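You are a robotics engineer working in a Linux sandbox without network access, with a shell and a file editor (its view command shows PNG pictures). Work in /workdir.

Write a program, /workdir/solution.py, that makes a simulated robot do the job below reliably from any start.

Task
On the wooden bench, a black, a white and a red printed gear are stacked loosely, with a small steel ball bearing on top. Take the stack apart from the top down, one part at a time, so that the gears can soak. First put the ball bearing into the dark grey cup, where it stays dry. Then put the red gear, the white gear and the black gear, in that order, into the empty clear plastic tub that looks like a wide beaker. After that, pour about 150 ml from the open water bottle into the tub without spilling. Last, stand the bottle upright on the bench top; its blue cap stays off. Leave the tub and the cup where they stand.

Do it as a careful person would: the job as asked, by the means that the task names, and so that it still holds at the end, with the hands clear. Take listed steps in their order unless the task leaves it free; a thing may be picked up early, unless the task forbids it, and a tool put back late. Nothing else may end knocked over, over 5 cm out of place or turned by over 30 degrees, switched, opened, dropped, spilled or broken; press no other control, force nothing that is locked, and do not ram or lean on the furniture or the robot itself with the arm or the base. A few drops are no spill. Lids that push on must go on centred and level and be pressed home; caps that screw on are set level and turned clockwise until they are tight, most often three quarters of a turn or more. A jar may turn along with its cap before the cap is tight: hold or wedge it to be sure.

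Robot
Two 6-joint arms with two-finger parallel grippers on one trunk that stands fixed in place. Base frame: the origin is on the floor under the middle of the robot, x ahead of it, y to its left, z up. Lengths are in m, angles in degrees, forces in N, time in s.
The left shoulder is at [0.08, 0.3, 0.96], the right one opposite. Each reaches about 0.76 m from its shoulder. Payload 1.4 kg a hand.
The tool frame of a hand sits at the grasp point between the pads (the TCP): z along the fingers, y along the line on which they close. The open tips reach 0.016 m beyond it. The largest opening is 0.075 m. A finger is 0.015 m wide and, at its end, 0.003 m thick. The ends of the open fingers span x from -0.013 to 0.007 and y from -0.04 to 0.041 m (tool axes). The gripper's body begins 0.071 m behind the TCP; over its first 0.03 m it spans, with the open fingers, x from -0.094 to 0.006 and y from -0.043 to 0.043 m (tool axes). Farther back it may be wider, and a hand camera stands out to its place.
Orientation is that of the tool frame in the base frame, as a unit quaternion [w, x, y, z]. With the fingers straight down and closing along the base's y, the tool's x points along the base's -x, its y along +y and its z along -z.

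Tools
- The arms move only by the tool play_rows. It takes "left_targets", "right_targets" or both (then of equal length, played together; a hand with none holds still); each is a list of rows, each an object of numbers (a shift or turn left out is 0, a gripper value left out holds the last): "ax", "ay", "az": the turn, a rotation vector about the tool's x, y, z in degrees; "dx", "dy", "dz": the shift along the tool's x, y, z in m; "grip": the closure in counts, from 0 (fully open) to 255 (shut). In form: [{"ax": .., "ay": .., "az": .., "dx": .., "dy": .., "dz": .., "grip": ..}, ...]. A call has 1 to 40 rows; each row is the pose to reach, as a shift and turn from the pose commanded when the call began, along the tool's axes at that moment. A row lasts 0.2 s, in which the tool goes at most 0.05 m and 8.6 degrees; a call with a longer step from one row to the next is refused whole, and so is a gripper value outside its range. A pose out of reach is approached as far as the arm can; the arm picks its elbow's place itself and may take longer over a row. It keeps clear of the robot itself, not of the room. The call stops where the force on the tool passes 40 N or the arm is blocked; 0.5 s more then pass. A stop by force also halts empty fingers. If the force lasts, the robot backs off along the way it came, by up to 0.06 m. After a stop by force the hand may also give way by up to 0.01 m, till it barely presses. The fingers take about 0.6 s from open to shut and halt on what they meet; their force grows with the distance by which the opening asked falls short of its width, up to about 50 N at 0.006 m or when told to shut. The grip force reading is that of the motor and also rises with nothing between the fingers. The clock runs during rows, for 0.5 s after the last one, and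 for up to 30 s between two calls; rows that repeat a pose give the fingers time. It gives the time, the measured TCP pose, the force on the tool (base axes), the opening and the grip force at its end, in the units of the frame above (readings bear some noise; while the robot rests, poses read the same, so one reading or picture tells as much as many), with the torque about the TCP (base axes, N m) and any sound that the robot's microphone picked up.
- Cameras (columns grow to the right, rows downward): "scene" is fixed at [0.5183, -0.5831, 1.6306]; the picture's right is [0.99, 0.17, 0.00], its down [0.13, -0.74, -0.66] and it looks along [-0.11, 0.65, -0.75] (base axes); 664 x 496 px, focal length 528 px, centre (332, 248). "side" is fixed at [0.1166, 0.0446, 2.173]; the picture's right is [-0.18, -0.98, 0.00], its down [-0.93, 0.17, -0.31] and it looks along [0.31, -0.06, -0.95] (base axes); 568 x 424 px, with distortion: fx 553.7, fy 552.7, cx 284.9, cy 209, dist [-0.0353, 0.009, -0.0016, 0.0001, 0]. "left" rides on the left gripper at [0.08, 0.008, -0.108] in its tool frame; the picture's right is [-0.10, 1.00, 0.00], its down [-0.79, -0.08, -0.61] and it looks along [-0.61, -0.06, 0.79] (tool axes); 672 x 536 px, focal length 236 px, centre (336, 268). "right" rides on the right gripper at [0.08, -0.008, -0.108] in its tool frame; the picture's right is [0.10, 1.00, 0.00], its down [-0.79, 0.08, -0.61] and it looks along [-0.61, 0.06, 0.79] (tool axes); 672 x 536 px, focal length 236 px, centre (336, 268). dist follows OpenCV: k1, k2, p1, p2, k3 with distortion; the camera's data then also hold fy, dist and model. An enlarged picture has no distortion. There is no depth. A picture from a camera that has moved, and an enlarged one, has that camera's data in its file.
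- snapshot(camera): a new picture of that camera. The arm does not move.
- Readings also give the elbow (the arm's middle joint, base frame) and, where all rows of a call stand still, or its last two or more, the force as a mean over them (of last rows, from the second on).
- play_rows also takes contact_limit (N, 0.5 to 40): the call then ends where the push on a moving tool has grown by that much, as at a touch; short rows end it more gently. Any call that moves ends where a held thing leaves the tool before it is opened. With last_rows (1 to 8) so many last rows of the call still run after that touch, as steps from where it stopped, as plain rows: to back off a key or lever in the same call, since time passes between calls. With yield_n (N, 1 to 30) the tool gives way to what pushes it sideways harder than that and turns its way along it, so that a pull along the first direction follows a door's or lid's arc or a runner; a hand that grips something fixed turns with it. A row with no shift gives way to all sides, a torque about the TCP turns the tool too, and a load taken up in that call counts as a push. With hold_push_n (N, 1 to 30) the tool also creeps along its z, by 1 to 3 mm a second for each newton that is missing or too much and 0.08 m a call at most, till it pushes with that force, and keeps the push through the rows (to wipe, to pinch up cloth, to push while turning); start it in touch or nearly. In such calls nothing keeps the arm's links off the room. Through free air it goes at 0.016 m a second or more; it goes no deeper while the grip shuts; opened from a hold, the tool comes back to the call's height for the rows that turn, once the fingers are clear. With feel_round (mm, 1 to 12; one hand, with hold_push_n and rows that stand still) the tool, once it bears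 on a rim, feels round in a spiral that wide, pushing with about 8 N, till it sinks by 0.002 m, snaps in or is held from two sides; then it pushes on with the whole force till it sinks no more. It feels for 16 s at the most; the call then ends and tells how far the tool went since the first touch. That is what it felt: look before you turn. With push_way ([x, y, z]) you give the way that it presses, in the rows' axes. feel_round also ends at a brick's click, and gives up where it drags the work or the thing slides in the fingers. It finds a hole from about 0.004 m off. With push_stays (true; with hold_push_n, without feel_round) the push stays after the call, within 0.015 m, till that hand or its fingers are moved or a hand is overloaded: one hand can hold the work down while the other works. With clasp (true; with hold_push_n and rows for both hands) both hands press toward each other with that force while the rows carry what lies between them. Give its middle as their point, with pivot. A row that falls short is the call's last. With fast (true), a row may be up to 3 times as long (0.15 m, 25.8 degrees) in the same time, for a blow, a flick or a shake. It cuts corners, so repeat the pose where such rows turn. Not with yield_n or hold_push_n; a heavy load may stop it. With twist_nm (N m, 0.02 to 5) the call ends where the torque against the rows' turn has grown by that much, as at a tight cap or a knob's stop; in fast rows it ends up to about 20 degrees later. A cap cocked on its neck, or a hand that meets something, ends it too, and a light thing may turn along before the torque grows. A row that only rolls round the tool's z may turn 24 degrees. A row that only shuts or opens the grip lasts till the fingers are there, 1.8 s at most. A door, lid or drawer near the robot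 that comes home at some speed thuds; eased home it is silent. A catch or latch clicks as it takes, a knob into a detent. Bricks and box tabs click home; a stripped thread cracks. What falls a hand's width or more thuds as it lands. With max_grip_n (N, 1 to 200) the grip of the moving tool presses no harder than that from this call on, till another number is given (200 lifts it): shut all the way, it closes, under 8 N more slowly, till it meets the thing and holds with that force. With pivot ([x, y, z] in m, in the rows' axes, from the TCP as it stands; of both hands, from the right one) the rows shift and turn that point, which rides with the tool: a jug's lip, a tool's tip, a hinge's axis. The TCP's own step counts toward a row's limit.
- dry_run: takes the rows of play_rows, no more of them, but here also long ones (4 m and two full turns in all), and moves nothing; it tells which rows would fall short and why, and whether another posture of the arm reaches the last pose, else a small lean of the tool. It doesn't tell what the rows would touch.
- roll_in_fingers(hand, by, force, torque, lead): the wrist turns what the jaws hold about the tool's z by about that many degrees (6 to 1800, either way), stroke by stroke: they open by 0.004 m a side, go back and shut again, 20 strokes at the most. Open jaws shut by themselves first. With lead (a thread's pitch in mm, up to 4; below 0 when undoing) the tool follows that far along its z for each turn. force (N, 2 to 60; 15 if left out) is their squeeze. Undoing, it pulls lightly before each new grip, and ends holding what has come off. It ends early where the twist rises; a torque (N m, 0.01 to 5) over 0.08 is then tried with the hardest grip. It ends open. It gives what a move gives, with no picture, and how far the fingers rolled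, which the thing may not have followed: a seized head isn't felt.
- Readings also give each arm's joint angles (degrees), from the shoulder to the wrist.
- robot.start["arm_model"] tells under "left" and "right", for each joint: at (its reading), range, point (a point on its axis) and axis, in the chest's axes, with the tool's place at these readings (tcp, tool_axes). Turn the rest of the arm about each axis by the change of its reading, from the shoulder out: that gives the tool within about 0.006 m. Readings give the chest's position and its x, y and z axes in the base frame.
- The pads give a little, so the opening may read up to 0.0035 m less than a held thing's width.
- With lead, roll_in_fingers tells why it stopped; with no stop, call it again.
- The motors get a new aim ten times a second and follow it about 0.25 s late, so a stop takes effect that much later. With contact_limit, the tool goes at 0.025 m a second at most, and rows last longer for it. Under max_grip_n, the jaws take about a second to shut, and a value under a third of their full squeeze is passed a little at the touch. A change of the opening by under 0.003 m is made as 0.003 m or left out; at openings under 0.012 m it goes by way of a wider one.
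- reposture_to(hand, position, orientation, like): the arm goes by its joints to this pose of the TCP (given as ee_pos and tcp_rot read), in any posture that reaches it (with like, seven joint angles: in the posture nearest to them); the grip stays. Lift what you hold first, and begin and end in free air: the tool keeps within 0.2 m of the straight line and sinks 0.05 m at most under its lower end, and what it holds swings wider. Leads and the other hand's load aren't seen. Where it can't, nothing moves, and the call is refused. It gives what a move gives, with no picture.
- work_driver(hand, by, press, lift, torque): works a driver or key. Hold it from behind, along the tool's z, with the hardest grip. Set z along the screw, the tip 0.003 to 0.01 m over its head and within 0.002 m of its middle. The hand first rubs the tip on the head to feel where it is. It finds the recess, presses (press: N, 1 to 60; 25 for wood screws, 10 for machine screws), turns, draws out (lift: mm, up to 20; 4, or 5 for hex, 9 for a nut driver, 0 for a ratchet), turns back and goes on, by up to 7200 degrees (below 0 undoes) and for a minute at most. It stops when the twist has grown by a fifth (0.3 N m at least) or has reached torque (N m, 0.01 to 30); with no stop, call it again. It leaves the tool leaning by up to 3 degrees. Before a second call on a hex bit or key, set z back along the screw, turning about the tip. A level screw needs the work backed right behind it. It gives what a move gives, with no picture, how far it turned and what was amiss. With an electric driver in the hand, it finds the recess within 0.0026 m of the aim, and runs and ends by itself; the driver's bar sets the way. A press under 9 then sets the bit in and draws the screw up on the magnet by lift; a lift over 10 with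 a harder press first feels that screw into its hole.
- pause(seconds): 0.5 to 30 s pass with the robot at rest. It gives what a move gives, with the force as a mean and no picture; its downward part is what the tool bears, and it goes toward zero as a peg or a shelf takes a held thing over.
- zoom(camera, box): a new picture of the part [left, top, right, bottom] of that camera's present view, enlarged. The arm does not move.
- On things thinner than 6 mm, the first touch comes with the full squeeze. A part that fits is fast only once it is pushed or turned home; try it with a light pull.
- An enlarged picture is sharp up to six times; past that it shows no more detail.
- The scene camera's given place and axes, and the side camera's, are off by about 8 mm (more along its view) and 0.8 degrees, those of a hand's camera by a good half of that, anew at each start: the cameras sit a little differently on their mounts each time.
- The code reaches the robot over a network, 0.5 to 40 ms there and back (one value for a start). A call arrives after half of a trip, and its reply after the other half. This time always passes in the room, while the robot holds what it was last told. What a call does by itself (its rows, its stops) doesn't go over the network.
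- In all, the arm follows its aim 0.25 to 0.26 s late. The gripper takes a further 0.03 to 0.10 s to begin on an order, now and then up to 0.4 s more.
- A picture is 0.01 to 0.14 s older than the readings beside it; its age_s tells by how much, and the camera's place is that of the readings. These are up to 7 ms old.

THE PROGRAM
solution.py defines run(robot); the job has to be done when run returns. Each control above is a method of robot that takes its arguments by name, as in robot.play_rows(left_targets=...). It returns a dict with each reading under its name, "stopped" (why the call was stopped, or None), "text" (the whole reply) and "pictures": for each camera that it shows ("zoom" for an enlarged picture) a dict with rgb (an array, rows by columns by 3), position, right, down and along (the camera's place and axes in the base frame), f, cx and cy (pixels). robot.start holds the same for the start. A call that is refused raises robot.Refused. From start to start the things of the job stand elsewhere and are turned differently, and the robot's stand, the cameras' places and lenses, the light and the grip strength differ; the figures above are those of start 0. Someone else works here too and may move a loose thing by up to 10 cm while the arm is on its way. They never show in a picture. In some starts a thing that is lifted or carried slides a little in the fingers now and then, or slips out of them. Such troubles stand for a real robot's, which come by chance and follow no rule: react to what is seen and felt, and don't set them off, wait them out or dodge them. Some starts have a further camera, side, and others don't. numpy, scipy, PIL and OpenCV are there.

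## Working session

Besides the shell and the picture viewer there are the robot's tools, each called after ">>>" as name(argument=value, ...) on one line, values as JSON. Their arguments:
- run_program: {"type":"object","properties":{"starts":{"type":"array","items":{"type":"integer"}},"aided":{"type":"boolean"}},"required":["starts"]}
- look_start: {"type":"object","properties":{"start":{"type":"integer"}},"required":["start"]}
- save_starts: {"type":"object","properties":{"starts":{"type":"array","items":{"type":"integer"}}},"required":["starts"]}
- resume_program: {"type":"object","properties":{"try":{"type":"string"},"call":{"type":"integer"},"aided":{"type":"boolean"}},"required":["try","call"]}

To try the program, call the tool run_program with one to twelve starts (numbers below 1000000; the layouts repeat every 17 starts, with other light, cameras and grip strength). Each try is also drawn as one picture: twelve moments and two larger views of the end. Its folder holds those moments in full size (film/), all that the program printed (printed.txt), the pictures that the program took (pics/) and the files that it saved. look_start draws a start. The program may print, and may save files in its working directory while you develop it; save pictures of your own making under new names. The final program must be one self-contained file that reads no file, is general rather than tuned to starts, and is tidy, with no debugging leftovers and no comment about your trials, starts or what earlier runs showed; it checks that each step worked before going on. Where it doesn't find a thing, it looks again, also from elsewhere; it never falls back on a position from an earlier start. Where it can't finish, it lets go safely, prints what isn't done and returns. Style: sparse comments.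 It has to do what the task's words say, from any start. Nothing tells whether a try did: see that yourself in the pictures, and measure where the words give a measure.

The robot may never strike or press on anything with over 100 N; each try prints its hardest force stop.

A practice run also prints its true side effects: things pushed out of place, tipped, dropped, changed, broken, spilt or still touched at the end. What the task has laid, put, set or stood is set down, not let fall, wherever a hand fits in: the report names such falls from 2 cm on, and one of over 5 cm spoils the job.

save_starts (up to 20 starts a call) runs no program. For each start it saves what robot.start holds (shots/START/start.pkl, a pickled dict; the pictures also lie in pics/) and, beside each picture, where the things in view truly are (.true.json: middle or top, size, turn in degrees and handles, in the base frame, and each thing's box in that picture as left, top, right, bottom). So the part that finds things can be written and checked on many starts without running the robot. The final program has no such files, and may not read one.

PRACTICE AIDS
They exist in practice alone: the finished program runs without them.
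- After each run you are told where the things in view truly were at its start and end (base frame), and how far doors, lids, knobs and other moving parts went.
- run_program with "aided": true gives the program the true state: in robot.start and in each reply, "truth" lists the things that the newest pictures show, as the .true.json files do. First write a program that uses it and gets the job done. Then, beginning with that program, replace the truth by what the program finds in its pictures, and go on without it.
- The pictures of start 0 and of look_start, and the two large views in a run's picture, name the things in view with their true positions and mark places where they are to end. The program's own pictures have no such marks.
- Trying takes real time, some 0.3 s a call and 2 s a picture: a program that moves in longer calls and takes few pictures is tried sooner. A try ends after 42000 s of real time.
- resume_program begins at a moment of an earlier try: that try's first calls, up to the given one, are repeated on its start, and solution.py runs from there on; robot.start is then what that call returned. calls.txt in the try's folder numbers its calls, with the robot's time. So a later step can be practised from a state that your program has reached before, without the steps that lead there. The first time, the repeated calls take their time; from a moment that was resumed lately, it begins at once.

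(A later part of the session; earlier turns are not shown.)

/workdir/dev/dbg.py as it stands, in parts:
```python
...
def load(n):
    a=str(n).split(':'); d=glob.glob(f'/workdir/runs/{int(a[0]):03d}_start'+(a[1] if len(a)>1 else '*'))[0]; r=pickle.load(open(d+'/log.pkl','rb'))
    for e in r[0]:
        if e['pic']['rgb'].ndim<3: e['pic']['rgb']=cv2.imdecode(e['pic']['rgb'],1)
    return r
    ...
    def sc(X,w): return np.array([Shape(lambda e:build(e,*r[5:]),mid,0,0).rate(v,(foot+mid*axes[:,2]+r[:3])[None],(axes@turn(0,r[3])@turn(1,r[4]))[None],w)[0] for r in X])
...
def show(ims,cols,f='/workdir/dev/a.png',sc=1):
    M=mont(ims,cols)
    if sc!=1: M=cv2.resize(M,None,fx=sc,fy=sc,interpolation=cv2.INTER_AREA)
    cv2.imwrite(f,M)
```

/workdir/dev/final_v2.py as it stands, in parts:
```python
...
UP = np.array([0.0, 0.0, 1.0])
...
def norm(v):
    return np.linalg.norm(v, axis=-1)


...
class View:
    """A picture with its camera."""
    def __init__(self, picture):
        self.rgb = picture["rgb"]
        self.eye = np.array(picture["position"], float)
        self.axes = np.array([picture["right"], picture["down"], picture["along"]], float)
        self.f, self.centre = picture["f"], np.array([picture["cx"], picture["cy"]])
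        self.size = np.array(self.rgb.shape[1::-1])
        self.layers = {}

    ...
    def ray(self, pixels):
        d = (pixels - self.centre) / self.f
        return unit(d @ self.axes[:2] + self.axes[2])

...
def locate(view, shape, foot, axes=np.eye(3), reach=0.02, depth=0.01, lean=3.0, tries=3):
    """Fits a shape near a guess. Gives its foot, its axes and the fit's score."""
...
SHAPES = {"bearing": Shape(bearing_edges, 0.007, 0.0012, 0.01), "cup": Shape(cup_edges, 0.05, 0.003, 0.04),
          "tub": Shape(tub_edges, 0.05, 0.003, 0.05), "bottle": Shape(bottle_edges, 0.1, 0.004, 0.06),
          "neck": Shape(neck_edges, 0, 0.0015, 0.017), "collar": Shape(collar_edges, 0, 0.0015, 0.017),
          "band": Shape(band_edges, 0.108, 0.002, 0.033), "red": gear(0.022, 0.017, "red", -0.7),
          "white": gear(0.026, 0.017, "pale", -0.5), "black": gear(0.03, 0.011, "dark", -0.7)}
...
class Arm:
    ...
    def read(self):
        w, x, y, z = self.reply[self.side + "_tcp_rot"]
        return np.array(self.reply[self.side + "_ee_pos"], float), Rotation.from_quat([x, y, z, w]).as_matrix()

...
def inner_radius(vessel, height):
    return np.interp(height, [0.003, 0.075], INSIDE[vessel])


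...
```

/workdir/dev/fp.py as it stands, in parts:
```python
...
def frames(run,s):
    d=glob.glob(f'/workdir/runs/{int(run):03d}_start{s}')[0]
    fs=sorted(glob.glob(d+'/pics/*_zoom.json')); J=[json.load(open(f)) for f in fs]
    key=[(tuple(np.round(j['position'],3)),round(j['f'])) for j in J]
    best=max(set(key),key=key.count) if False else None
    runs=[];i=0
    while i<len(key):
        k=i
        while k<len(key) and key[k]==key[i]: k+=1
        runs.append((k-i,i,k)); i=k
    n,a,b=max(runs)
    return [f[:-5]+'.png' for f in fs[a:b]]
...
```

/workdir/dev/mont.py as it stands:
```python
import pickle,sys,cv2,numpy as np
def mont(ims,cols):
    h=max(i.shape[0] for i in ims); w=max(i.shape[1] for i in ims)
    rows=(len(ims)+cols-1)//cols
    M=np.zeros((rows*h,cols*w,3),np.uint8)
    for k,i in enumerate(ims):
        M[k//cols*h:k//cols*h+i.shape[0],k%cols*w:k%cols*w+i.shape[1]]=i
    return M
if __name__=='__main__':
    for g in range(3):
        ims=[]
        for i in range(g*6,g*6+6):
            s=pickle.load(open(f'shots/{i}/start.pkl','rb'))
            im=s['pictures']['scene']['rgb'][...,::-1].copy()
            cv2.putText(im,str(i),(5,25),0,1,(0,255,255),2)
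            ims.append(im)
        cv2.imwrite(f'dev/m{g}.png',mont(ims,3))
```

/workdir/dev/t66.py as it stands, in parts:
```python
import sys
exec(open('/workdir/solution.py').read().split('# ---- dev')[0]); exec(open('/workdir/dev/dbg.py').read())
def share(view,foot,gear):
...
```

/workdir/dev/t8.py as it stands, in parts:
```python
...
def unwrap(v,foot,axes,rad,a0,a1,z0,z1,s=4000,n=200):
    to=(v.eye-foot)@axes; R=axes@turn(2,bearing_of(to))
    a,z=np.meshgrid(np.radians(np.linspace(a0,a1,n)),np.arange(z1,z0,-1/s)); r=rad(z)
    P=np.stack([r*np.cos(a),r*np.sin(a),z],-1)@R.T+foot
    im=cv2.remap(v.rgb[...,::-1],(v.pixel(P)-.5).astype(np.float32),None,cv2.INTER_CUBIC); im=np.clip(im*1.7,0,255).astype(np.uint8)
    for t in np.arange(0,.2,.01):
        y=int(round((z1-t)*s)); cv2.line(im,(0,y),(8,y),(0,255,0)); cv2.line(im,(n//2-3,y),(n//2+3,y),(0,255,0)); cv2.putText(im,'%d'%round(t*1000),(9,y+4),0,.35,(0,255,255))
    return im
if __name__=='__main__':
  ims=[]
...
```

```bash
cd /workdir/dev; cat > t67.py <<'EOF'
# t67.py run start... : bottle level (first scene zoom / last scene zoom) and tub far wall at the gauge, from a run's own pics
import sys
exec(open('/workdir/dev/final_v2.py').read()); exec(open('/workdir/dev/dbg.py').read())
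exec(open('t8.py').read().split("if __name__")[0].split('\n',1)[1])
def pic(f):
    j=json.load(open(f)); j['rgb']=cv2.imread(f[:-5]+'.png')[...,::-1].copy(); return View(j)
def level_guess(v,z):
    r=v.ray(v.size/2); return v.eye+r*(z-v.eye[2])/r[2]
ims=[]
for s in sys.argv[2:]:
    d=glob.glob(f'/workdir/runs/{int(sys.argv[1]):03d}_start{s}')[0]; fs=sorted(glob.glob(d+'/pics/*_zoom.json'))
    J=[json.load(open(f)) for f in fs]; sc=[f for f,j in zip(fs,J) if j['position'][2]>1.35]
    out=[]
    for cand in (sc[:6],sc[::-1][:5]):
        best=(0,)
        for f in cand:
            v=pic(f)
            if v.f<1000: continue
            foot,A,fit=locate(v,SHAPES['bottle'],level_guess(v,.95)-.1*UP,reach=.04,depth=.02,lean=1.0)
            if fit>best[0]: best=(fit,v,foot,A)
            if fit>.3: break
        im=unwrap(best[1],best[2],best[3],lambda z:.0315+0*z,135,225,.02,.13,s=7000,n=150); cv2.putText(im,s+(' a' if out else ' b'),(40,750),0,.6,(0,0,255),2); out.append(im)
    ims+=out
show(ims,10)
EOF
python3 t67.py 44 270 271 272 273 274 275 276 277 278 279
```

```text
(no output)
```

View /workdir/dev/a.png

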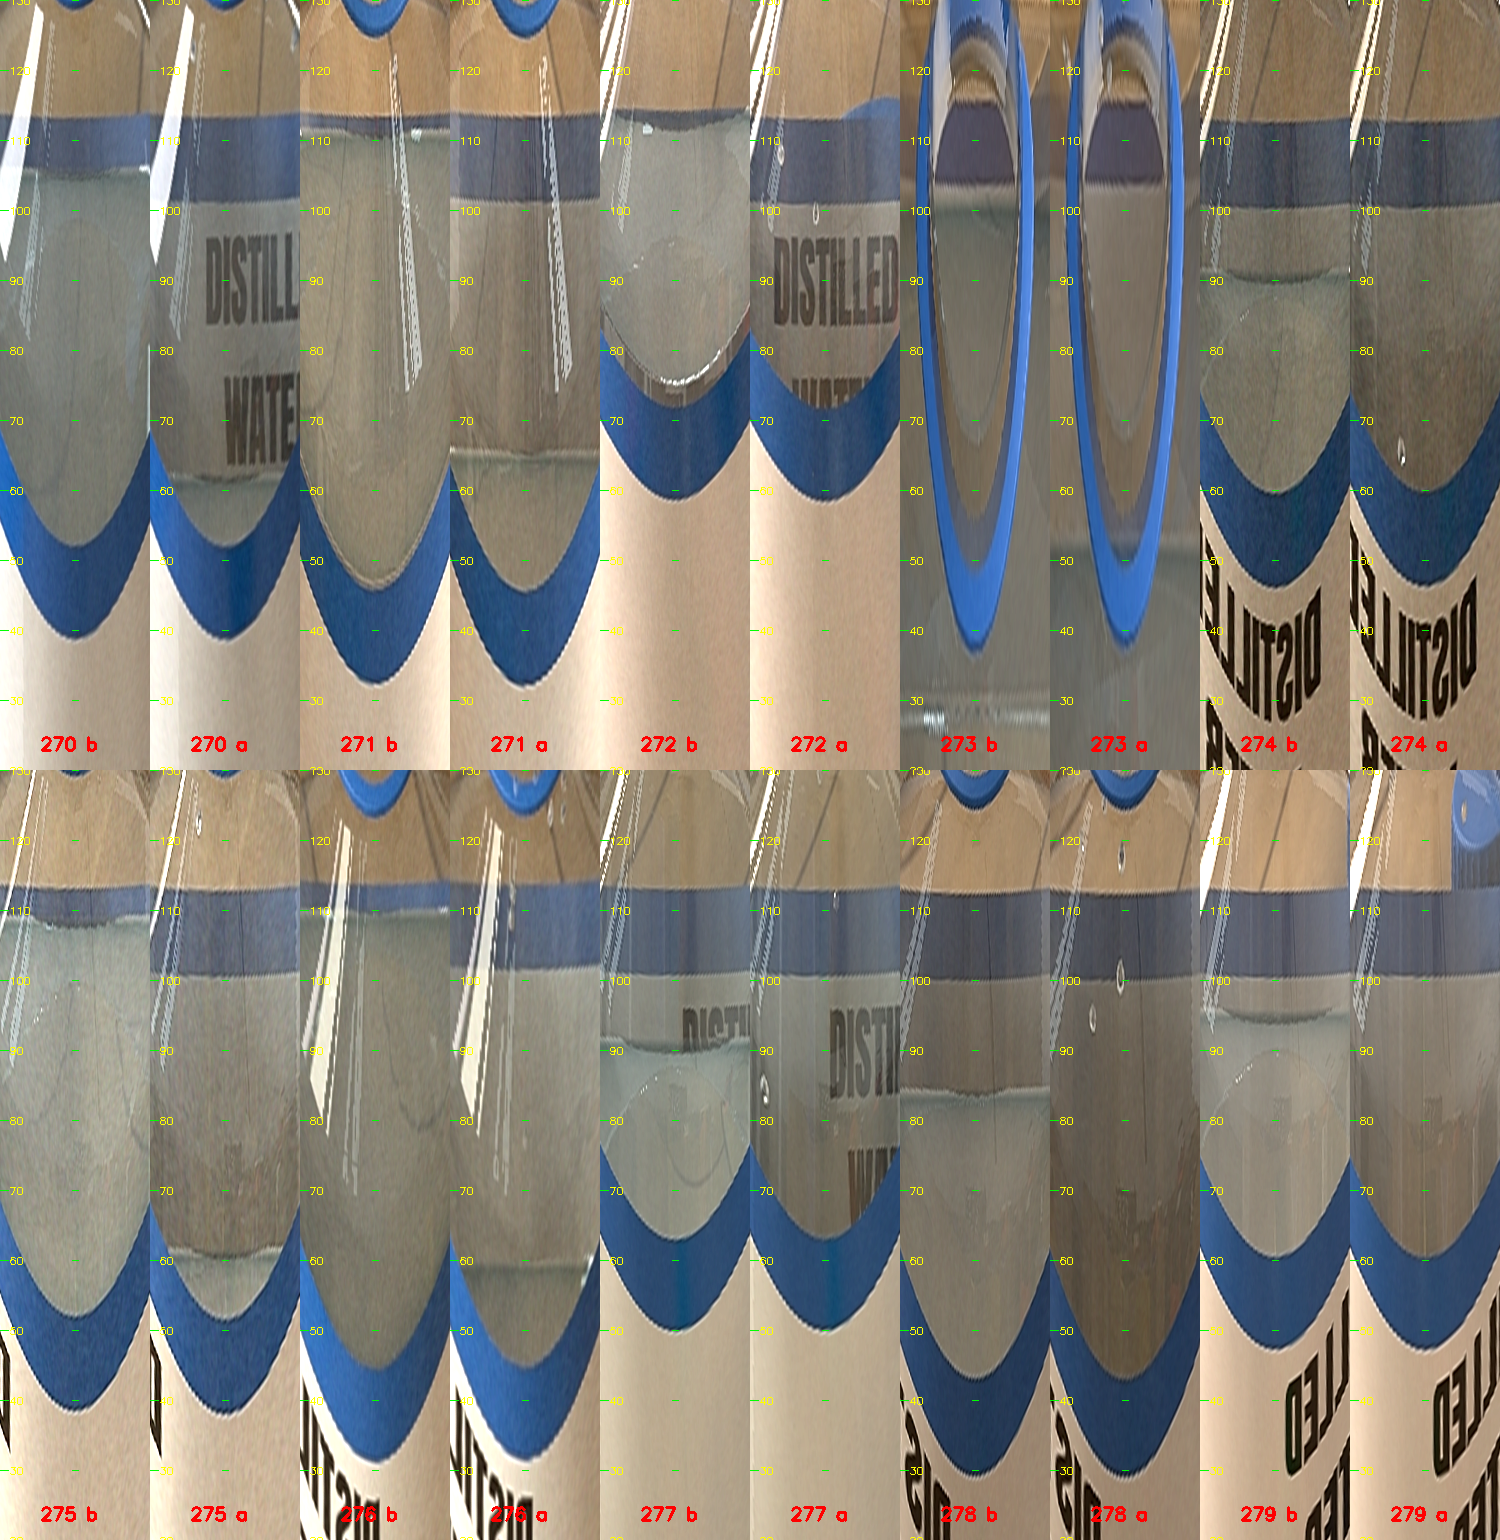

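```bash
cd /workdir/dev; cat > t68.py <<'EOF'
# t68.py run start... : last gauge picture with level rings at 40/45/50 mm, wide
import sys
exec(open('/workdir/dev/final_v2.py').read()); exec(open('/workdir/dev/dbg.py').read())
exec(open('t8.py').read().split("if __name__")[0].split('\n',1)[1])
from fp import frames
def pic(f):
    j=json.load(open(f[:-4]+'.json')); j['rgb']=cv2.imread(f)[...,::-1].copy(); return View(j)
ims=[];un=[]
for s in sys.argv[2:]:
    d=glob.glob(f'/workdir/runs/{int(sys.argv[1]):03d}_start{s}')[0]; fs=sorted(glob.glob(d+'/pics/*_zoom.png'))
    F=frames(sys.argv[1],s); e0=pic(F[0]).eye
    same=[f for f in fs if norm(np.array(json.load(open(f[:-4]+'.json'))['position'])-e0)<.002]
    v=pic(same[-1]); r=v.ray(v.size/2); g=v.eye+r*(.895-v.eye[2])/r[2]-.045*UP
    v0=pic(same[0]); best=max((locate(v0,SHAPES['tub'],g+dz*r,reach=.03,depth=.03,lean=3.5) for dz in(-.03,0,.03)),key=lambda x:x[2])
    im=np.clip(255*(v.rgb[::-1,::-1,::-1]/255.)**.75,0,255).astype(np.uint8); im=cv2.resize(im,None,fx=.6,fy=.6,interpolation=cv2.INTER_AREA)
    cv2.putText(im,s,(3,14),0,.5,(0,255,255),1); ims.append(im)
    rt=lambda z:inner_radius('tub',z)
    u=np.vstack([unwrap(v,best[0],best[1],rt,100,260,.025,.06,s=8000,n=300),unwrap(v,best[0],best[1],rt,-80,80,.025,.06,s=6000,n=300)]); cv2.putText(u,s+' %.2f'%best[2],(100,14),0,.5,(0,0,255),2); un.append(u)
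show(ims,4,'a1.png'); show(un,5,'a2.png')
EOF
python3 t68.py 44 270 271 272 273 274 275 276 277 278 279
```

```text
(no output)
```

View /workdir/dev/a1.png

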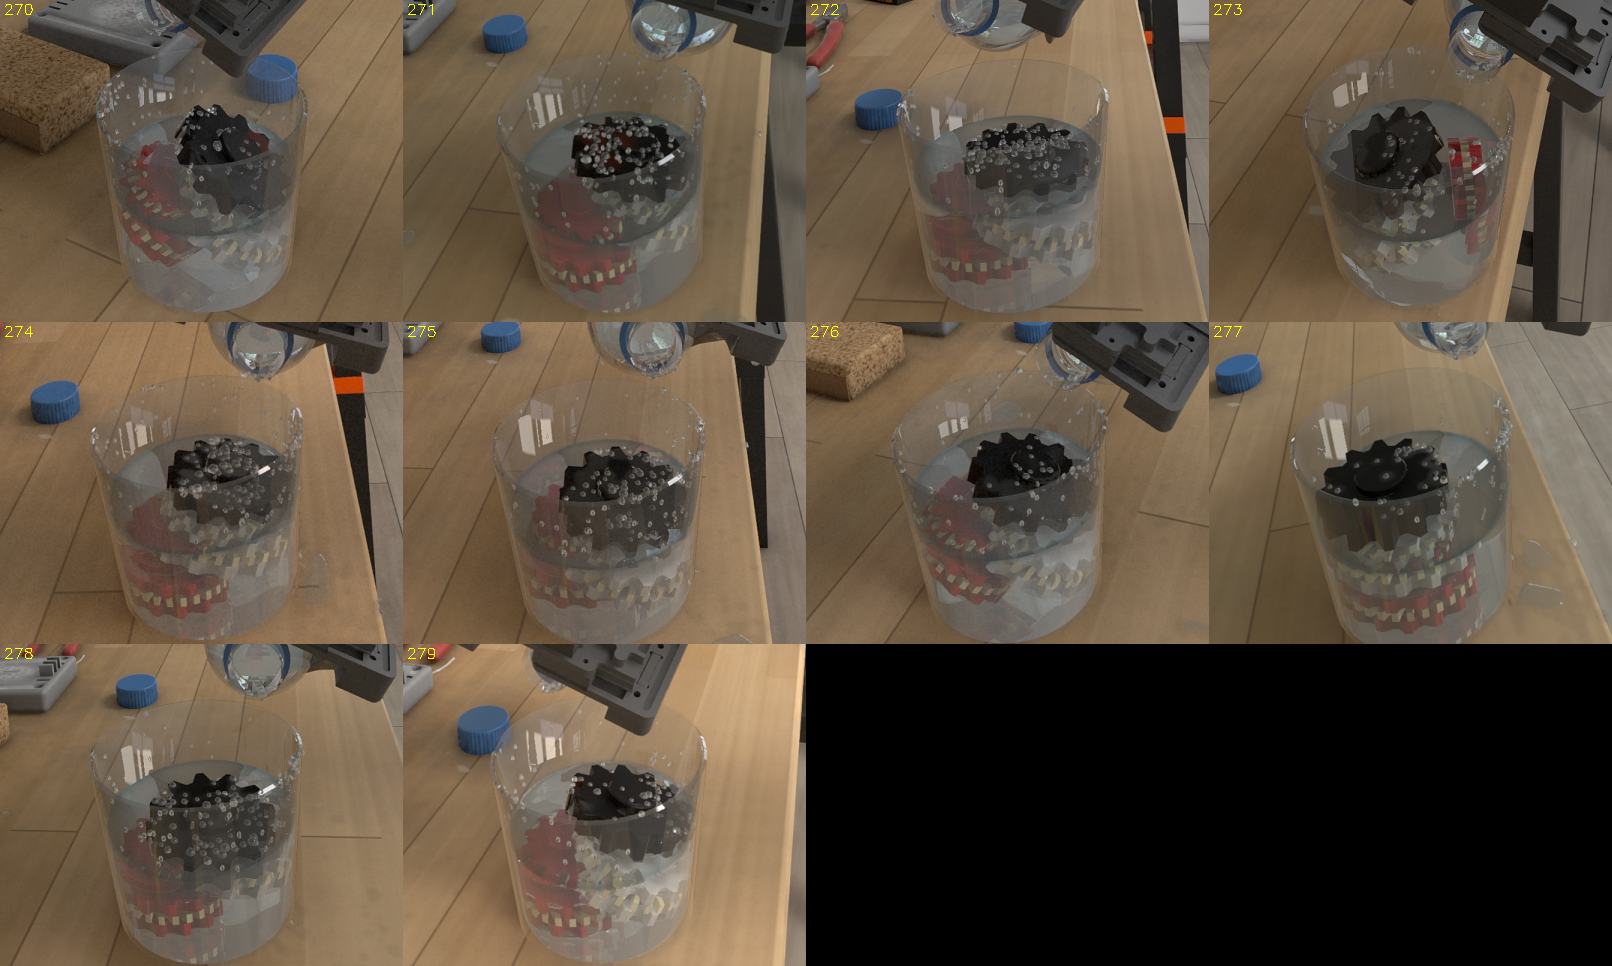

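View /workdir/dev/a2.png

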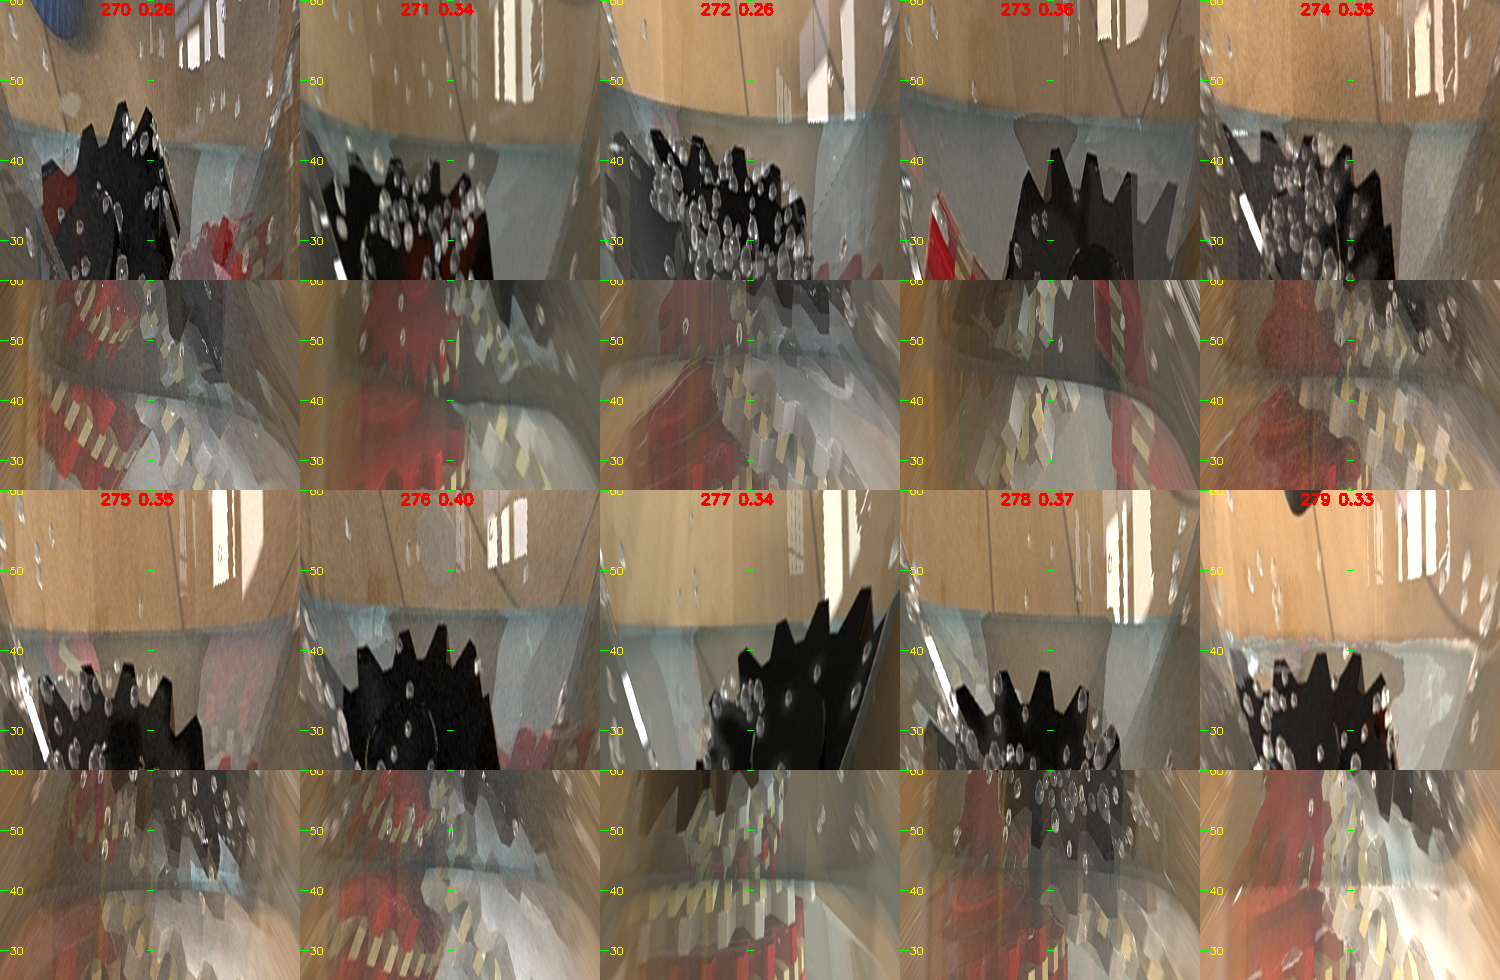

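```bash
cd /workdir/dev; cmp ../solution.py final_v2.py
```

```text
(no output)
```

>>> run_program(starts=[280,281,282,283,284,285,286,287,288,289])

```text
start 280: the program ran to its end; ended at 389 s after 261 calls; force stops 0; side effects: none; picture: runs/045_start280/film.png
truly, at the start (base frame, m): ball bearing middle [0.54, -0.03, 0.907], turned -90.0 degrees; grey bead cup middle [0.595, 0.106, 0.888], turned 78.0 degrees; red printed gear middle [0.54, -0.03, 0.894], turned -90.0 degrees; clear soak tub middle [0.509, -0.17, 0.888], turned 165.0 degrees; white printed gear middle [0.54, -0.03, 0.874], turned -90.0 degrees; black printed gear middle [0.54, -0.03, 0.857], turned -90.0 degrees; distilled water bottle middle [0.498, -0.311, 0.944], turned -46.0 degrees; finishing bench top top [0.68, 0.11, 0.85], turned -90.0 degrees; lid middle [0.6, -0.38, 0.858], turned -90.0 degrees; tools drawer middle [0.623, 0.36, 0.652], slid to 0.0 (shut 0.0, open 0.38); sponge middle [0.73, 0.24, 0.866]; support scrap middle [0.695, 0.123, 0.86], turned -97.0 degrees; kitchen scale tare button middle [0.714, 0.475, 0.869], slid to -0.0 (shut 0.0, open 0.002); yellow scrap tray middle [0.725, 0.115, 0.87], turned 0.0 degrees; support scrap middle [0.725, 0.115, 0.86], turned -88.0 degrees; support scrap middle [0.755, 0.107, 0.86], turned -79.0 degrees
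truly, at the end (base frame, m): ball bearing middle [0.612, 0.099, 0.865], turned -136.0 degrees; grey bead cup middle [0.593, 0.107, 0.888], turned 78.0 degrees; red printed gear middle [0.518, -0.163, 0.864], turned -97.0 degrees; clear soak tub middle [0.511, -0.171, 0.888], turned 163.0 degrees; white printed gear middle [0.518, -0.159, 0.884], turned -97.0 degrees; black printed gear middle [0.516, -0.161, 0.901], turned -86.0 degrees; distilled water bottle middle [0.501, -0.312, 0.944], turned -47.0 degrees; finishing bench top top [0.68, 0.11, 0.85], turned -90.0 degrees; lid middle [0.6, -0.38, 0.858], turned -90.0 degrees; white filament offcut middle [0.685, -0.46, 0.851], turned -110.0 degrees
truly, parts that move: tools drawer slides from 0 (shut) to 380 (open) mm: 0 at the start, 0 to 0 on the way, 0 at the end; kitchen scale tare button slides from 0 (shut) to 2 (open) mm: -0 at the start, -0 to -0 on the way, -0 at the end; brass insert of the white block slides from 0 (shut) to 6 (open) mm: 0 at the start, 0 to 0 on the way, 0 at the end; brass insert of the green block slides from 0 (shut) to 6 (open) mm: 0 at the start, 0 to 0 on the way, 0 at the end; brass insert of the grey block slides from 0 (shut) to 6 (open) mm: 0 at the start, 0 to 0 on the way, 0 at the end; insert press switch turns from -35 (shut) to 35 (open) degrees: -35 at the start, -35 to -35 on the way, -35 at the end
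Done, with about 160 ml poured.

start 281: the program ran to its end; ended at 405 s after 263 calls; force stops 0; side effects: none; picture: runs/045_start281/film.png
truly, at the start (base frame, m): ball bearing middle [0.49, 0.02, 0.907], turned -90.0 degrees; grey bead cup middle [0.42, 0.231, 0.888], turned -157.0 degrees; red printed gear middle [0.49, 0.02, 0.894], turned -90.0 degrees; clear soak tub middle [0.526, -0.099, 0.888], turned 5.0 degrees; white printed gear middle [0.49, 0.02, 0.874], turned -90.0 degrees; black printed gear middle [0.49, 0.02, 0.857], turned -90.0 degrees; distilled water bottle middle [0.453, -0.261, 0.944], turned -20.0 degrees; finishing bench top top [0.63, 0.16, 0.85], turned -90.0 degrees; lid middle [0.55, -0.33, 0.858], turned -90.0 degrees; grey printed cover plate middle [0.68, -0.345, 0.86], turned 0.0 degrees; sanding block middle [0.69, -0.24, 0.865], turned -5.0 degrees; grey printed block middle [0.675, -0.13, 0.857], turned -90.0 degrees; pliers middle [0.668, -0.502, 0.858], turned -82.0 degrees; green printed block middle [0.665, -0.05, 0.857], turned -90.0 degrees; dryer dial middle [0.744, -0.5, 0.887], turned to -35.0 degrees (shut -35.0, open 35.0); filament dryer plug middle [0.847, -0.34, 0.925], turned -90.0 degrees
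truly, at the end (base frame, m): ball bearing middle [0.423, 0.231, 0.857], turned -62.0 degrees; grey bead cup middle [0.42, 0.231, 0.888], turned -157.0 degrees; red printed gear middle [0.537, -0.097, 0.864], turned -106.0 degrees; clear soak tub middle [0.528, -0.1, 0.888], turned 4.0 degrees; white printed gear middle [0.532, -0.096, 0.884], turned -93.0 degrees; black printed gear middle [0.535, -0.094, 0.901], turned -80.0 degrees; distilled water bottle middle [0.455, -0.259, 0.944], turned -20.0 degrees; finishing bench top top [0.63, 0.16, 0.85], turned -90.0 degrees; lid middle [0.55, -0.33, 0.858], turned -90.0 degrees; pliers middle [0.668, -0.502, 0.858], turned -82.0 degrees; kitchen scale tare button middle [0.664, 0.525, 0.869], slid to -0.0 (shut 0.0, open 0.002); grey printed cover plate middle [0.68, -0.345, 0.86], turned 0.0 degrees; sponge middle [0.68, 0.29, 0.866]; support scrap middle [0.645, 0.173, 0.86], turned -97.0 degrees
truly, parts that move: dryer dial turns from -35 (shut) to 35 (open) degrees: -35 at the start, -35 to -35 on the way, -35 at the end; kitchen scale tare button slides from 0 (shut) to 2 (open) mm: -0 at the start, -0 to -0 on the way, -0 at the end; brass insert of the white block slides from 0 (shut) to 6 (open) mm: 0 at the start, 0 to 0 on the way, 0 at the end; insert press switch turns from -35 (shut) to 35 (open) degrees: -35 at the start, -35 to -35 on the way, -35 at the end; brass insert of the grey block slides from 0 (shut) to 6 (open) mm: 0 at the start, 0 to 0 on the way, 0 at the end; brass insert of the green block slides from 0 (shut) to 6 (open) mm: 0 at the start, 0 to 0 on the way, 0 at the end
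Done, with about 144 ml poured.

start 282: the program ran to its end; ended at 397 s after 261 calls; force stops 0; side effects: none; picture: runs/045_start282/film.png
truly, at the start (base frame, m): ball bearing middle [0.54, 0.02, 0.907], turned -90.0 degrees; grey bead cup middle [0.461, 0.251, 0.888], turned 148.0 degrees; red printed gear middle [0.54, 0.02, 0.894], turned -90.0 degrees; clear soak tub middle [0.557, -0.101, 0.888], turned 45.0 degrees; white printed gear middle [0.54, 0.02, 0.874], turned -90.0 degrees; black printed gear middle [0.54, 0.02, 0.857], turned -90.0 degrees; distilled water bottle middle [0.49, -0.294, 0.944], turned -76.0 degrees; finishing bench top top [0.68, 0.16, 0.85], turned -90.0 degrees; lid middle [0.6, -0.33, 0.858], turned -90.0 degrees; support scrap middle [0.695, 0.173, 0.86], turned -97.0 degrees; tools drawer middle [0.623, 0.41, 0.652], slid to 0.0 (shut 0.0, open 0.38); sponge middle [0.73, 0.29, 0.866]; grey printed cover plate middle [0.73, -0.345, 0.86], turned 0.0 degrees; sanding block middle [0.74, -0.24, 0.865], turned -5.0 degrees; yellow scrap tray middle [0.725, 0.165, 0.87], turned 0.0 degrees; support scrap middle [0.725, 0.165, 0.86], turned -88.0 degrees
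truly, at the end (base frame, m): ball bearing middle [0.463, 0.251, 0.857], turned -93.0 degrees; grey bead cup middle [0.461, 0.253, 0.888], turned 147.0 degrees; red printed gear middle [0.569, -0.092, 0.877], turned -105.0 degrees; clear soak tub middle [0.555, -0.106, 0.888], turned 45.0 degrees; white printed gear middle [0.545, -0.118, 0.877], turned -69.0 degrees; black printed gear middle [0.541, -0.11, 0.897], turned -41.0 degrees; distilled water bottle middle [0.492, -0.295, 0.944], turned -76.0 degrees; finishing bench top top [0.68, 0.16, 0.85], turned -90.0 degrees; lid middle [0.6, -0.33, 0.858], turned -90.0 degrees
truly, parts that move: tools drawer slides from 0 (shut) to 380 (open) mm: 0 at the start, 0 to 0 on the way, 0 at the end; brass insert of the white block slides from 0 (shut) to 6 (open) mm: 0 at the start, 0 to 0 on the way, 0 at the end; brass insert of the green block slides from 0 (shut) to 6 (open) mm: 0 at the start, 0 to 0 on the way, 0 at the end; brass insert of the grey block slides from 0 (shut) to 6 (open) mm: 0 at the start, 0 to 0 on the way, 0 at the end
Done, with about 157 ml poured.

start 283: the program ran to its end; ended at 389 s after 280 calls; force stops 1, the hardest at 40 N; side effects: none; picture: runs/045_start283/film.png
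truly, at the start (base frame, m): ball bearing middle [0.49, 0.02, 0.907], turned -90.0 degrees; grey bead cup middle [0.443, 0.147, 0.888], turned 87.0 degrees; red printed gear middle [0.49, 0.02, 0.894], turned -90.0 degrees; clear soak tub middle [0.437, -0.21, 0.888], turned 78.0 degrees; white printed gear middle [0.49, 0.02, 0.874], turned -90.0 degrees; black printed gear middle [0.49, 0.02, 0.857], turned -90.0 degrees; distilled water bottle middle [0.521, -0.091, 0.944], turned -5.0 degrees; finishing bench top top [0.63, 0.16, 0.85], turned -90.0 degrees; lid middle [0.55, -0.33, 0.858], turned -90.0 degrees; support scrap middle [0.645, 0.173, 0.86], turned -97.0 degrees; sponge middle [0.68, 0.29, 0.866]; yellow scrap tray middle [0.675, 0.165, 0.87], turned 0.0 degrees; support scrap middle [0.675, 0.165, 0.86], turned -88.0 degrees; tools drawer middle [0.573, 0.41, 0.652], slid to 0.0 (shut 0.0, open 0.38); support scrap middle [0.705, 0.157, 0.86], turned -79.0 degrees; kitchen scale tare button middle [0.664, 0.525, 0.869], slid to -0.0 (shut 0.0, open 0.002)
truly, at the end (base frame, m): ball bearing middle [0.443, 0.146, 0.857], turned -86.0 degrees; grey bead cup middle [0.443, 0.144, 0.888], turned 87.0 degrees; red printed gear middle [0.449, -0.206, 0.864], turned -117.0 degrees; clear soak tub middle [0.44, -0.209, 0.888], turned 80.0 degrees; white printed gear middle [0.447, -0.205, 0.884], turned -112.0 degrees; black printed gear middle [0.449, -0.205, 0.901], turned -113.0 degrees; distilled water bottle middle [0.524, -0.09, 0.944], turned -4.0 degrees; finishing bench top top [0.63, 0.16, 0.85], turned -90.0 degrees; lid middle [0.55, -0.33, 0.858], turned -90.0 degrees; pliers middle [0.668, -0.502, 0.858], turned -82.0 degrees;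 grey printed cover plate middle [0.68, -0.345, 0.86], turned 0.0 degrees; kitchen scale tare button middle [0.664, 0.525, 0.869], slid to -0.0 (shut 0.0, open 0.002); sponge middle [0.68, 0.29, 0.866]
truly, parts that move: tools drawer slides from 0 (shut) to 380 (open) mm: 0 at the start, 0 to 0 on the way, 0 at the end; kitchen scale tare button slides from 0 (shut) to 2 (open) mm: -0 at the start, -0 to -0 on the way, -0 at the end; brass insert of the grey block slides from 0 (shut) to 6 (open) mm: 0 at the start, 0 to 0 on the way, 0 at the end; brass insert of the green block slides from 0 (shut) to 6 (open) mm: 0 at the start, 0 to 0 on the way, 0 at the end; brass insert of the white block slides from 0 (shut) to 6 (open) mm: 0 at the start, 0 to 0 on the way, 0 at the end
Done, with about 162 ml poured.

start 284: the program ran to its end; ended at 403 s after 271 calls; force stops 0; side effects: none; picture: runs/045_start284/film.png
truly, at the start (base frame, m): ball bearing middle [0.59, 0.07, 0.907], turned -90.0 degrees; grey bead cup middle [0.507, 0.167, 0.888], turned 96.0 degrees; red printed gear middle [0.59, 0.07, 0.894], turned -90.0 degrees; clear soak tub middle [0.499, -0.088, 0.888], turned 96.0 degrees; white printed gear middle [0.59, 0.07, 0.874], turned -90.0 degrees; black printed gear middle [0.59, 0.07, 0.857], turned -90.0 degrees; distilled water bottle middle [0.553, -0.288, 0.944], turned 23.0 degrees; finishing bench top top [0.73, 0.21, 0.85], turned -90.0 degrees; lid middle [0.65, -0.28, 0.858], turned -90.0 degrees; support scrap middle [0.745, 0.223, 0.86], turned -97.0 degrees; sponge middle [0.78, 0.34, 0.866]; yellow scrap tray middle [0.775, 0.215, 0.87], turned 0.0 degrees; support scrap middle [0.775, 0.215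, 0.86], turned -88.0 degrees; tools drawer middle [0.673, 0.46, 0.652], slid to 0.0 (shut 0.0, open 0.38); support scrap middle [0.805, 0.207, 0.86], turned -79.0 degrees; white filament offcut middle [0.735, -0.36, 0.851], turned -110.0 degrees
truly, at the end (base frame, m): ball bearing middle [0.498, 0.172, 0.857], turned -97.0 degrees; grey bead cup middle [0.508, 0.168, 0.888], turned 97.0 degrees; red printed gear middle [0.507, -0.096, 0.867], turned -124.0 degrees; clear soak tub middle [0.497, -0.082, 0.888], turned 93.0 degrees; white printed gear middle [0.488, -0.07, 0.876], turned -152.0 degrees; black printed gear middle [0.487, -0.074, 0.896], turned -124.0 degrees; distilled water bottle middle [0.576, -0.284, 0.944], turned 23.0 degrees; finishing bench top top [0.73, 0.21, 0.85], turned -90.0 degrees; lid middle [0.65, -0.28, 0.858], turned -90.0 degrees
truly, parts that move: tools drawer slides from 0 (shut) to 380 (open) mm: 0 at the start, 0 to 0 on the way, 0 at the end; brass insert of the green block slides from 0 (shut) to 6 (open) mm: 0 at the start, 0 to 0 on the way, 0 at the end; brass insert of the grey block slides from 0 (shut) to 6 (open) mm: 0 at the start, 0 to 0 on the way, 0 at the end; brass insert of the white block slides from 0 (shut) to 6 (open) mm: 0 at the start, 0 to 0 on the way, 0 at the end; dryer dial turns from -35 (shut) to 35 (open) degrees: -35 at the start, -35 to -35 on the way, -35 at the end
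Done, with about 146 ml poured.

start 285: the program ran to its end; ended at 454 s after 291 calls; force stops 0; side effects: none; picture: runs/045_start285/film.png
truly, at the start (base frame, m): ball bearing middle [0.59, 0.02, 0.907], turned -90.0 degrees; grey bead cup middle [0.631, 0.141, 0.888], turned -103.0 degrees; red printed gear middle [0.59, 0.02, 0.894], turned -90.0 degrees; clear soak tub middle [0.499, -0.09, 0.888], turned 7.0 degrees; white printed gear middle [0.59, 0.02, 0.874], turned -90.0 degrees; black printed gear middle [0.59, 0.02, 0.857], turned -90.0 degrees; distilled water bottle middle [0.664, -0.187, 0.944], turned 133.0 degrees; finishing bench top top [0.73, 0.16, 0.85], turned -90.0 degrees; lid middle [0.65, -0.33, 0.858], turned -90.0 degrees; white filament offcut middle [0.735, -0.41, 0.851], turned -110.0 degrees; support scrap middle [0.745, 0.173, 0.86], turned -97.0 degrees; tools drawer middle [0.673, 0.41, 0.652], slid to 0.0 (shut 0.0, open 0.38); sponge middle [0.78, 0.29, 0.866]; grey printed cover plate middle [0.78, -0.345, 0.86], turned 0.0 degrees; sanding block middle [0.79, -0.24, 0.865], turned -5.0 degrees; yellow scrap tray middle [0.775, 0.165, 0.87], turned 0.0 degrees
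truly, at the end (base frame, m): ball bearing middle [0.643, 0.133, 0.857], turned 161.0 degrees; grey bead cup middle [0.63, 0.14, 0.888], turned -103.0 degrees; red printed gear middle [0.516, -0.093, 0.874], turned -115.0 degrees; clear soak tub middle [0.499, -0.086, 0.888], turned 5.0 degrees; white printed gear middle [0.485, -0.087, 0.877], turned -115.0 degrees; black printed gear middle [0.484, -0.083, 0.896], turned -85.0 degrees; distilled water bottle middle [0.667, -0.186, 0.944], turned 133.0 degrees; finishing bench top top [0.73, 0.16, 0.85], turned -90.0 degrees; lid middle [0.65, -0.33, 0.858], turned -90.0 degrees
truly, parts that move: tools drawer slides from 0 (shut) to 380 (open) mm: 0 at the start, 0 to 0 on the way, 0 at the end; brass insert of the white block slides from 0 (shut) to 6 (open) mm: 0 at the start, 0 to 0 on the way, 0 at the end; brass insert of the green block slides from 0 (shut) to 6 (open) mm: 0 at the start, 0 to 0 on the way, 0 at the end; brass insert of the grey block slides from 0 (shut) to 6 (open) mm: 0 at the start, 0 to 0 on the way, 0 at the end; insert press switch turns from -35 (shut) to 35 (open) degrees: -35 at the start, -35 to -35 on the way, -35 at the end
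Done, with about 138 ml poured.

start 286: the program ran to its end; ended at 380 s after 256 calls; force stops 0; side effects: none; picture: runs/045_start286/film.png
truly, at the start (base frame, m): ball bearing middle [0.59, 0.02, 0.907], turned -90.0 degrees; grey bead cup middle [0.506, 0.149, 0.888], turned -52.0 degrees; red printed gear middle [0.59, 0.02, 0.894], turned -90.0 degrees; clear soak tub middle [0.629, -0.094, 0.888], turned -122.0 degrees; white printed gear middle [0.59, 0.02, 0.874], turned -90.0 degrees; black printed gear middle [0.59, 0.02, 0.857], turned -90.0 degrees; distilled water bottle middle [0.591, -0.259, 0.944], turned -107.0 degrees; finishing bench top top [0.73, 0.16, 0.85], turned -90.0 degrees; lid middle [0.65, -0.33, 0.858], turned -90.0 degrees; white filament offcut middle [0.735, -0.41, 0.851], turned -110.0 degrees; support scrap middle [0.745, 0.173, 0.86], turned -97.0 degrees; tools drawer middle [0.673, 0.41, 0.652], slid to 0.0 (shut 0.0, open 0.38); sponge middle [0.78, 0.29, 0.866]; grey printed cover plate middle [0.78, -0.345, 0.86], turned 0.0 degrees; sanding block middle [0.79, -0.24, 0.865], turned -5.0 degrees; yellow scrap tray middle [0.775, 0.165, 0.87], turned 0.0 degrees
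truly, at the end (base frame, m): ball bearing middle [0.506, 0.151, 0.857], turned -80.0 degrees; grey bead cup middle [0.501, 0.151, 0.888], turned -52.0 degrees; red printed gear middle [0.64, -0.092, 0.864], turned -90.0 degrees; clear soak tub middle [0.623, -0.09, 0.888], turned -126.0 degrees; white printed gear middle [0.609, -0.085, 0.877], turned -115.0 degrees; black printed gear middle [0.614, -0.087, 0.897], turned -116.0 degrees; distilled water bottle middle [0.595, -0.257, 0.944], turned -105.0 degrees; finishing bench top top [0.73, 0.16, 0.85], turned -90.0 degrees; lid middle [0.65, -0.33, 0.858], turned -90.0 degrees
truly, parts that move: tools drawer slides from 0 (shut) to 380 (open) mm: 0 at the start, 0 to 0 on the way, 0 at the end; brass insert of the green block slides from 0 (shut) to 6 (open) mm: 0 at the start, 0 to 0 on the way, 0 at the end; brass insert of the white block slides from 0 (shut) to 6 (open) mm: 0 at the start, 0 to 0 on the way, 0 at the end; brass insert of the grey block slides from 0 (shut) to 6 (open) mm: 0 at the start, 0 to 0 on the way, 0 at the end; insert press switch turns from -35 (shut) to 35 (open) degrees: -35 at the start, -35 to -35 on the way, -35 at the end
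Done, with about 144 ml poured.

start 287: the program ran to its end; ended at 430 s after 270 calls; force stops 0; side effects: none; picture: runs/045_start287/film.png
truly, at the start (base frame, m): ball bearing middle [0.54, 0.02, 0.907], turned -90.0 degrees; grey bead cup middle [0.582, 0.138, 0.888], turned 76.0 degrees; red printed gear middle [0.54, 0.02, 0.894], turned -90.0 degrees; clear soak tub middle [0.575, -0.181, 0.888], turned 169.0 degrees; white printed gear middle [0.54, 0.02, 0.874], turned -90.0 degrees; black printed gear middle [0.54, 0.02, 0.857], turned -90.0 degrees; distilled water bottle middle [0.508, -0.308, 0.944], turned 20.0 degrees; finishing bench top top [0.68, 0.16, 0.85], turned -90.0 degrees; lid middle [0.6, -0.33, 0.858], turned -90.0 degrees; support scrap middle [0.695, 0.173, 0.86], turned -97.0 degrees; sponge middle [0.73, 0.29, 0.866]; tools drawer middle [0.623, 0.41, 0.652], slid to 0.0 (shut 0.0, open 0.38); yellow scrap tray middle [0.725, 0.165, 0.87], turned 0.0 degrees; support scrap middle [0.725, 0.165, 0.86], turned -88.0 degrees; support scrap middle [0.755, 0.157, 0.86], turned -79.0 degrees; kitchen scale tare button middle [0.714, 0.525, 0.869], slid to -0.0 (shut 0.0, open 0.002)
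truly, at the end (base frame, m): ball bearing middle [0.583, 0.134, 0.857], turned -84.0 degrees; grey bead cup middle [0.581, 0.137, 0.888], turned 71.0 degrees; red printed gear middle [0.593, -0.179, 0.864], turned -108.0 degrees; clear soak tub middle [0.58, -0.181, 0.888], turned 169.0 degrees; white printed gear middle [0.594, -0.184, 0.885], turned -120.0 degrees; black printed gear middle [0.566, -0.178, 0.896], turned -131.0 degrees; distilled water bottle middle [0.514, -0.31, 0.944], turned 20.0 degrees; finishing bench top top [0.68, 0.16, 0.85], turned -90.0 degrees; lid middle [0.6, -0.33, 0.858], turned -90.0 degrees; white filament offcut middle [0.685, -0.41, 0.851], turned -110.0 degrees
truly, parts that move: tools drawer slides from 0 (shut) to 380 (open) mm: 0 at the start, 0 to 0 on the way, 0 at the end; kitchen scale tare button slides from 0 (shut) to 2 (open) mm: -0 at the start, -0 to -0 on the way, -0 at the end; brass insert of the green block slides from 0 (shut) to 6 (open) mm: 0 at the start, 0 to 0 on the way, 0 at the end; brass insert of the grey block slides from 0 (shut) to 6 (open) mm: 0 at the start, 0 to 0 on the way, 0 at the end; brass insert of the white block slides from 0 (shut) to 6 (open) mm: 0 at the start, 0 to 0 on the way, 0 at the end
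Done, with about 146 ml poured.

start 288: the program ran to its end; ended at 345 s after 236 calls; force stops 0; side effects: gear black does not stay where it was left; picture: runs/045_start288/film.png
truly, at the start (base frame, m): ball bearing middle [0.59, 0.02, 0.907], turned -90.0 degrees; grey bead cup middle [0.572, 0.107, 0.888], turned -173.0 degrees; red printed gear middle [0.59, 0.02, 0.894], turned -90.0 degrees; clear soak tub middle [0.518, -0.144, 0.888], turned 104.0 degrees; white printed gear middle [0.59, 0.02, 0.874], turned -90.0 degrees; black printed gear middle [0.59, 0.02, 0.857], turned -90.0 degrees; distilled water bottle middle [0.66, -0.24, 0.944], turned 102.0 degrees; finishing bench top top [0.73, 0.16, 0.85], turned -90.0 degrees; lid middle [0.65, -0.33, 0.858], turned -90.0 degrees; white filament offcut middle [0.735, -0.41, 0.851], turned -110.0 degrees; support scrap middle [0.745, 0.173, 0.86], turned -97.0 degrees; tools drawer middle [0.673, 0.41, 0.652], slid to 0.0 (shut 0.0, open 0.38); sponge middle [0.78, 0.29, 0.866]; grey printed cover plate middle [0.78, -0.345, 0.86], turned 0.0 degrees; sanding block middle [0.79, -0.24, 0.865], turned -5.0 degrees; yellow scrap tray middle [0.775, 0.165, 0.87], turned 0.0 degrees
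truly, at the end (base frame, m): ball bearing middle [0.574, 0.106, 0.857], turned -131.0 degrees; grey bead cup middle [0.572, 0.108, 0.888], turned -173.0 degrees; red printed gear middle [0.542, -0.123, 0.876], turned -62.0 degrees; clear soak tub middle [0.521, -0.135, 0.888], turned 103.0 degrees; white printed gear middle [0.512, -0.144, 0.864], turned -132.0 degrees; black printed gear middle [0.51, -0.139, 0.895], turned -92.0 degrees; distilled water bottle middle [0.663, -0.241, 0.944], turned 103.0 degrees; finishing bench top top [0.73, 0.16, 0.85], turned -90.0 degrees; lid middle [0.65, -0.33, 0.858], turned -90.0 degrees
truly, parts that move: tools drawer slides from 0 (shut) to 380 (open) mm: 0 at the start, 0 to 0 on the way, 0 at the end; brass insert of the white block slides from 0 (shut) to 6 (open) mm: 0 at the start, 0 to 0 on the way, 0 at the end; brass insert of the green block slides from 0 (shut) to 6 (open) mm: 0 at the start, 0 to 0 on the way, 0 at the end; brass insert of the grey block slides from 0 (shut) to 6 (open) mm: 0 at the start, 0 to 0 on the way, 0 at the end; insert press switch turns from -35 (shut) to 35 (open) degrees: -35 at the start, -35 to -35 on the way, -35 at the end
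Done, with about 163 ml poured.

start 289: the program ran to its end; ended at 351 s after 249 calls; force stops 0; side effects: none; picture: runs/045_start289/film.png
truly, at the start (base frame, m): ball bearing middle [0.54, -0.03, 0.907], turned -90.0 degrees; grey bead cup middle [0.502, 0.136, 0.888], turned -101.0 degrees; red printed gear middle [0.54, -0.03, 0.894], turned -90.0 degrees; clear soak tub middle [0.488, -0.242, 0.888], turned 26.0 degrees; white printed gear middle [0.54, -0.03, 0.874], turned -90.0 degrees; black printed gear middle [0.54, -0.03, 0.857], turned -90.0 degrees; distilled water bottle middle [0.635, -0.195, 0.944], turned -22.0 degrees; finishing bench top top [0.68, 0.11, 0.85], turned -90.0 degrees; lid middle [0.6, -0.38, 0.858], turned -90.0 degrees; tools drawer middle [0.623, 0.36, 0.652], slid to 0.0 (shut 0.0, open 0.38); sponge middle [0.73, 0.24, 0.866]; support scrap middle [0.695, 0.123, 0.86], turned -97.0 degrees; kitchen scale tare button middle [0.714, 0.475, 0.869], slid to -0.0 (shut 0.0, open 0.002); yellow scrap tray middle [0.725, 0.115, 0.87], turned 0.0 degrees; support scrap middle [0.725, 0.115, 0.86], turned -88.0 degrees; support scrap middle [0.755, 0.107, 0.86], turned -79.0 degrees
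truly, at the end (base frame, m): ball bearing middle [0.5, 0.137, 0.857], turned -77.0 degrees; grey bead cup middle [0.504, 0.135, 0.888], turned -102.0 degrees; red printed gear middle [0.505, -0.245, 0.864], turned -115.0 degrees; clear soak tub middle [0.49, -0.247, 0.888], turned 25.0 degrees; white printed gear middle [0.5, -0.246, 0.884], turned -118.0 degrees; black printed gear middle [0.501, -0.247, 0.901], turned -113.0 degrees; distilled water bottle middle [0.632, -0.197, 0.944], turned -16.0 degrees; finishing bench top top [0.68, 0.11, 0.85], turned -90.0 degrees; lid middle [0.6, -0.38, 0.858], turned -90.0 degrees; white filament offcut middle [0.685, -0.46, 0.851], turned -110.0 degrees
truly, parts that move: tools drawer slides from 0 (shut) to 380 (open) mm: 0 at the start, 0 to 0 on the way, 0 at the end; kitchen scale tare button slides from 0 (shut) to 2 (open) mm: -0 at the start, -0 to -0 on the way, -0 at the end; brass insert of the grey block slides from 0 (shut) to 6 (open) mm: 0 at the start, 0 to 0 on the way, 0 at the end; brass insert of the white block slides from 0 (shut) to 6 (open) mm: 0 at the start, 0 to 0 on the way, 0 at the end; brass insert of the green block slides from 0 (shut) to 6 (open) mm: 0 at the start, 0 to 0 on the way, 0 at the end
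Done, with about 157 ml poured.
```

```bash
cd /workdir/dev; grep -n -i "stop\|force" ../runs/045_start283/calls.txt | head; head -3 ../runs/045_start283/calls.txt | cut -c1-200; python3 fp.py 45 6 288:4 288:9 288:14
```

```text
1 4.0 s play_rows
2 5.8 s play_rows
3 7.2 s play_rows
```

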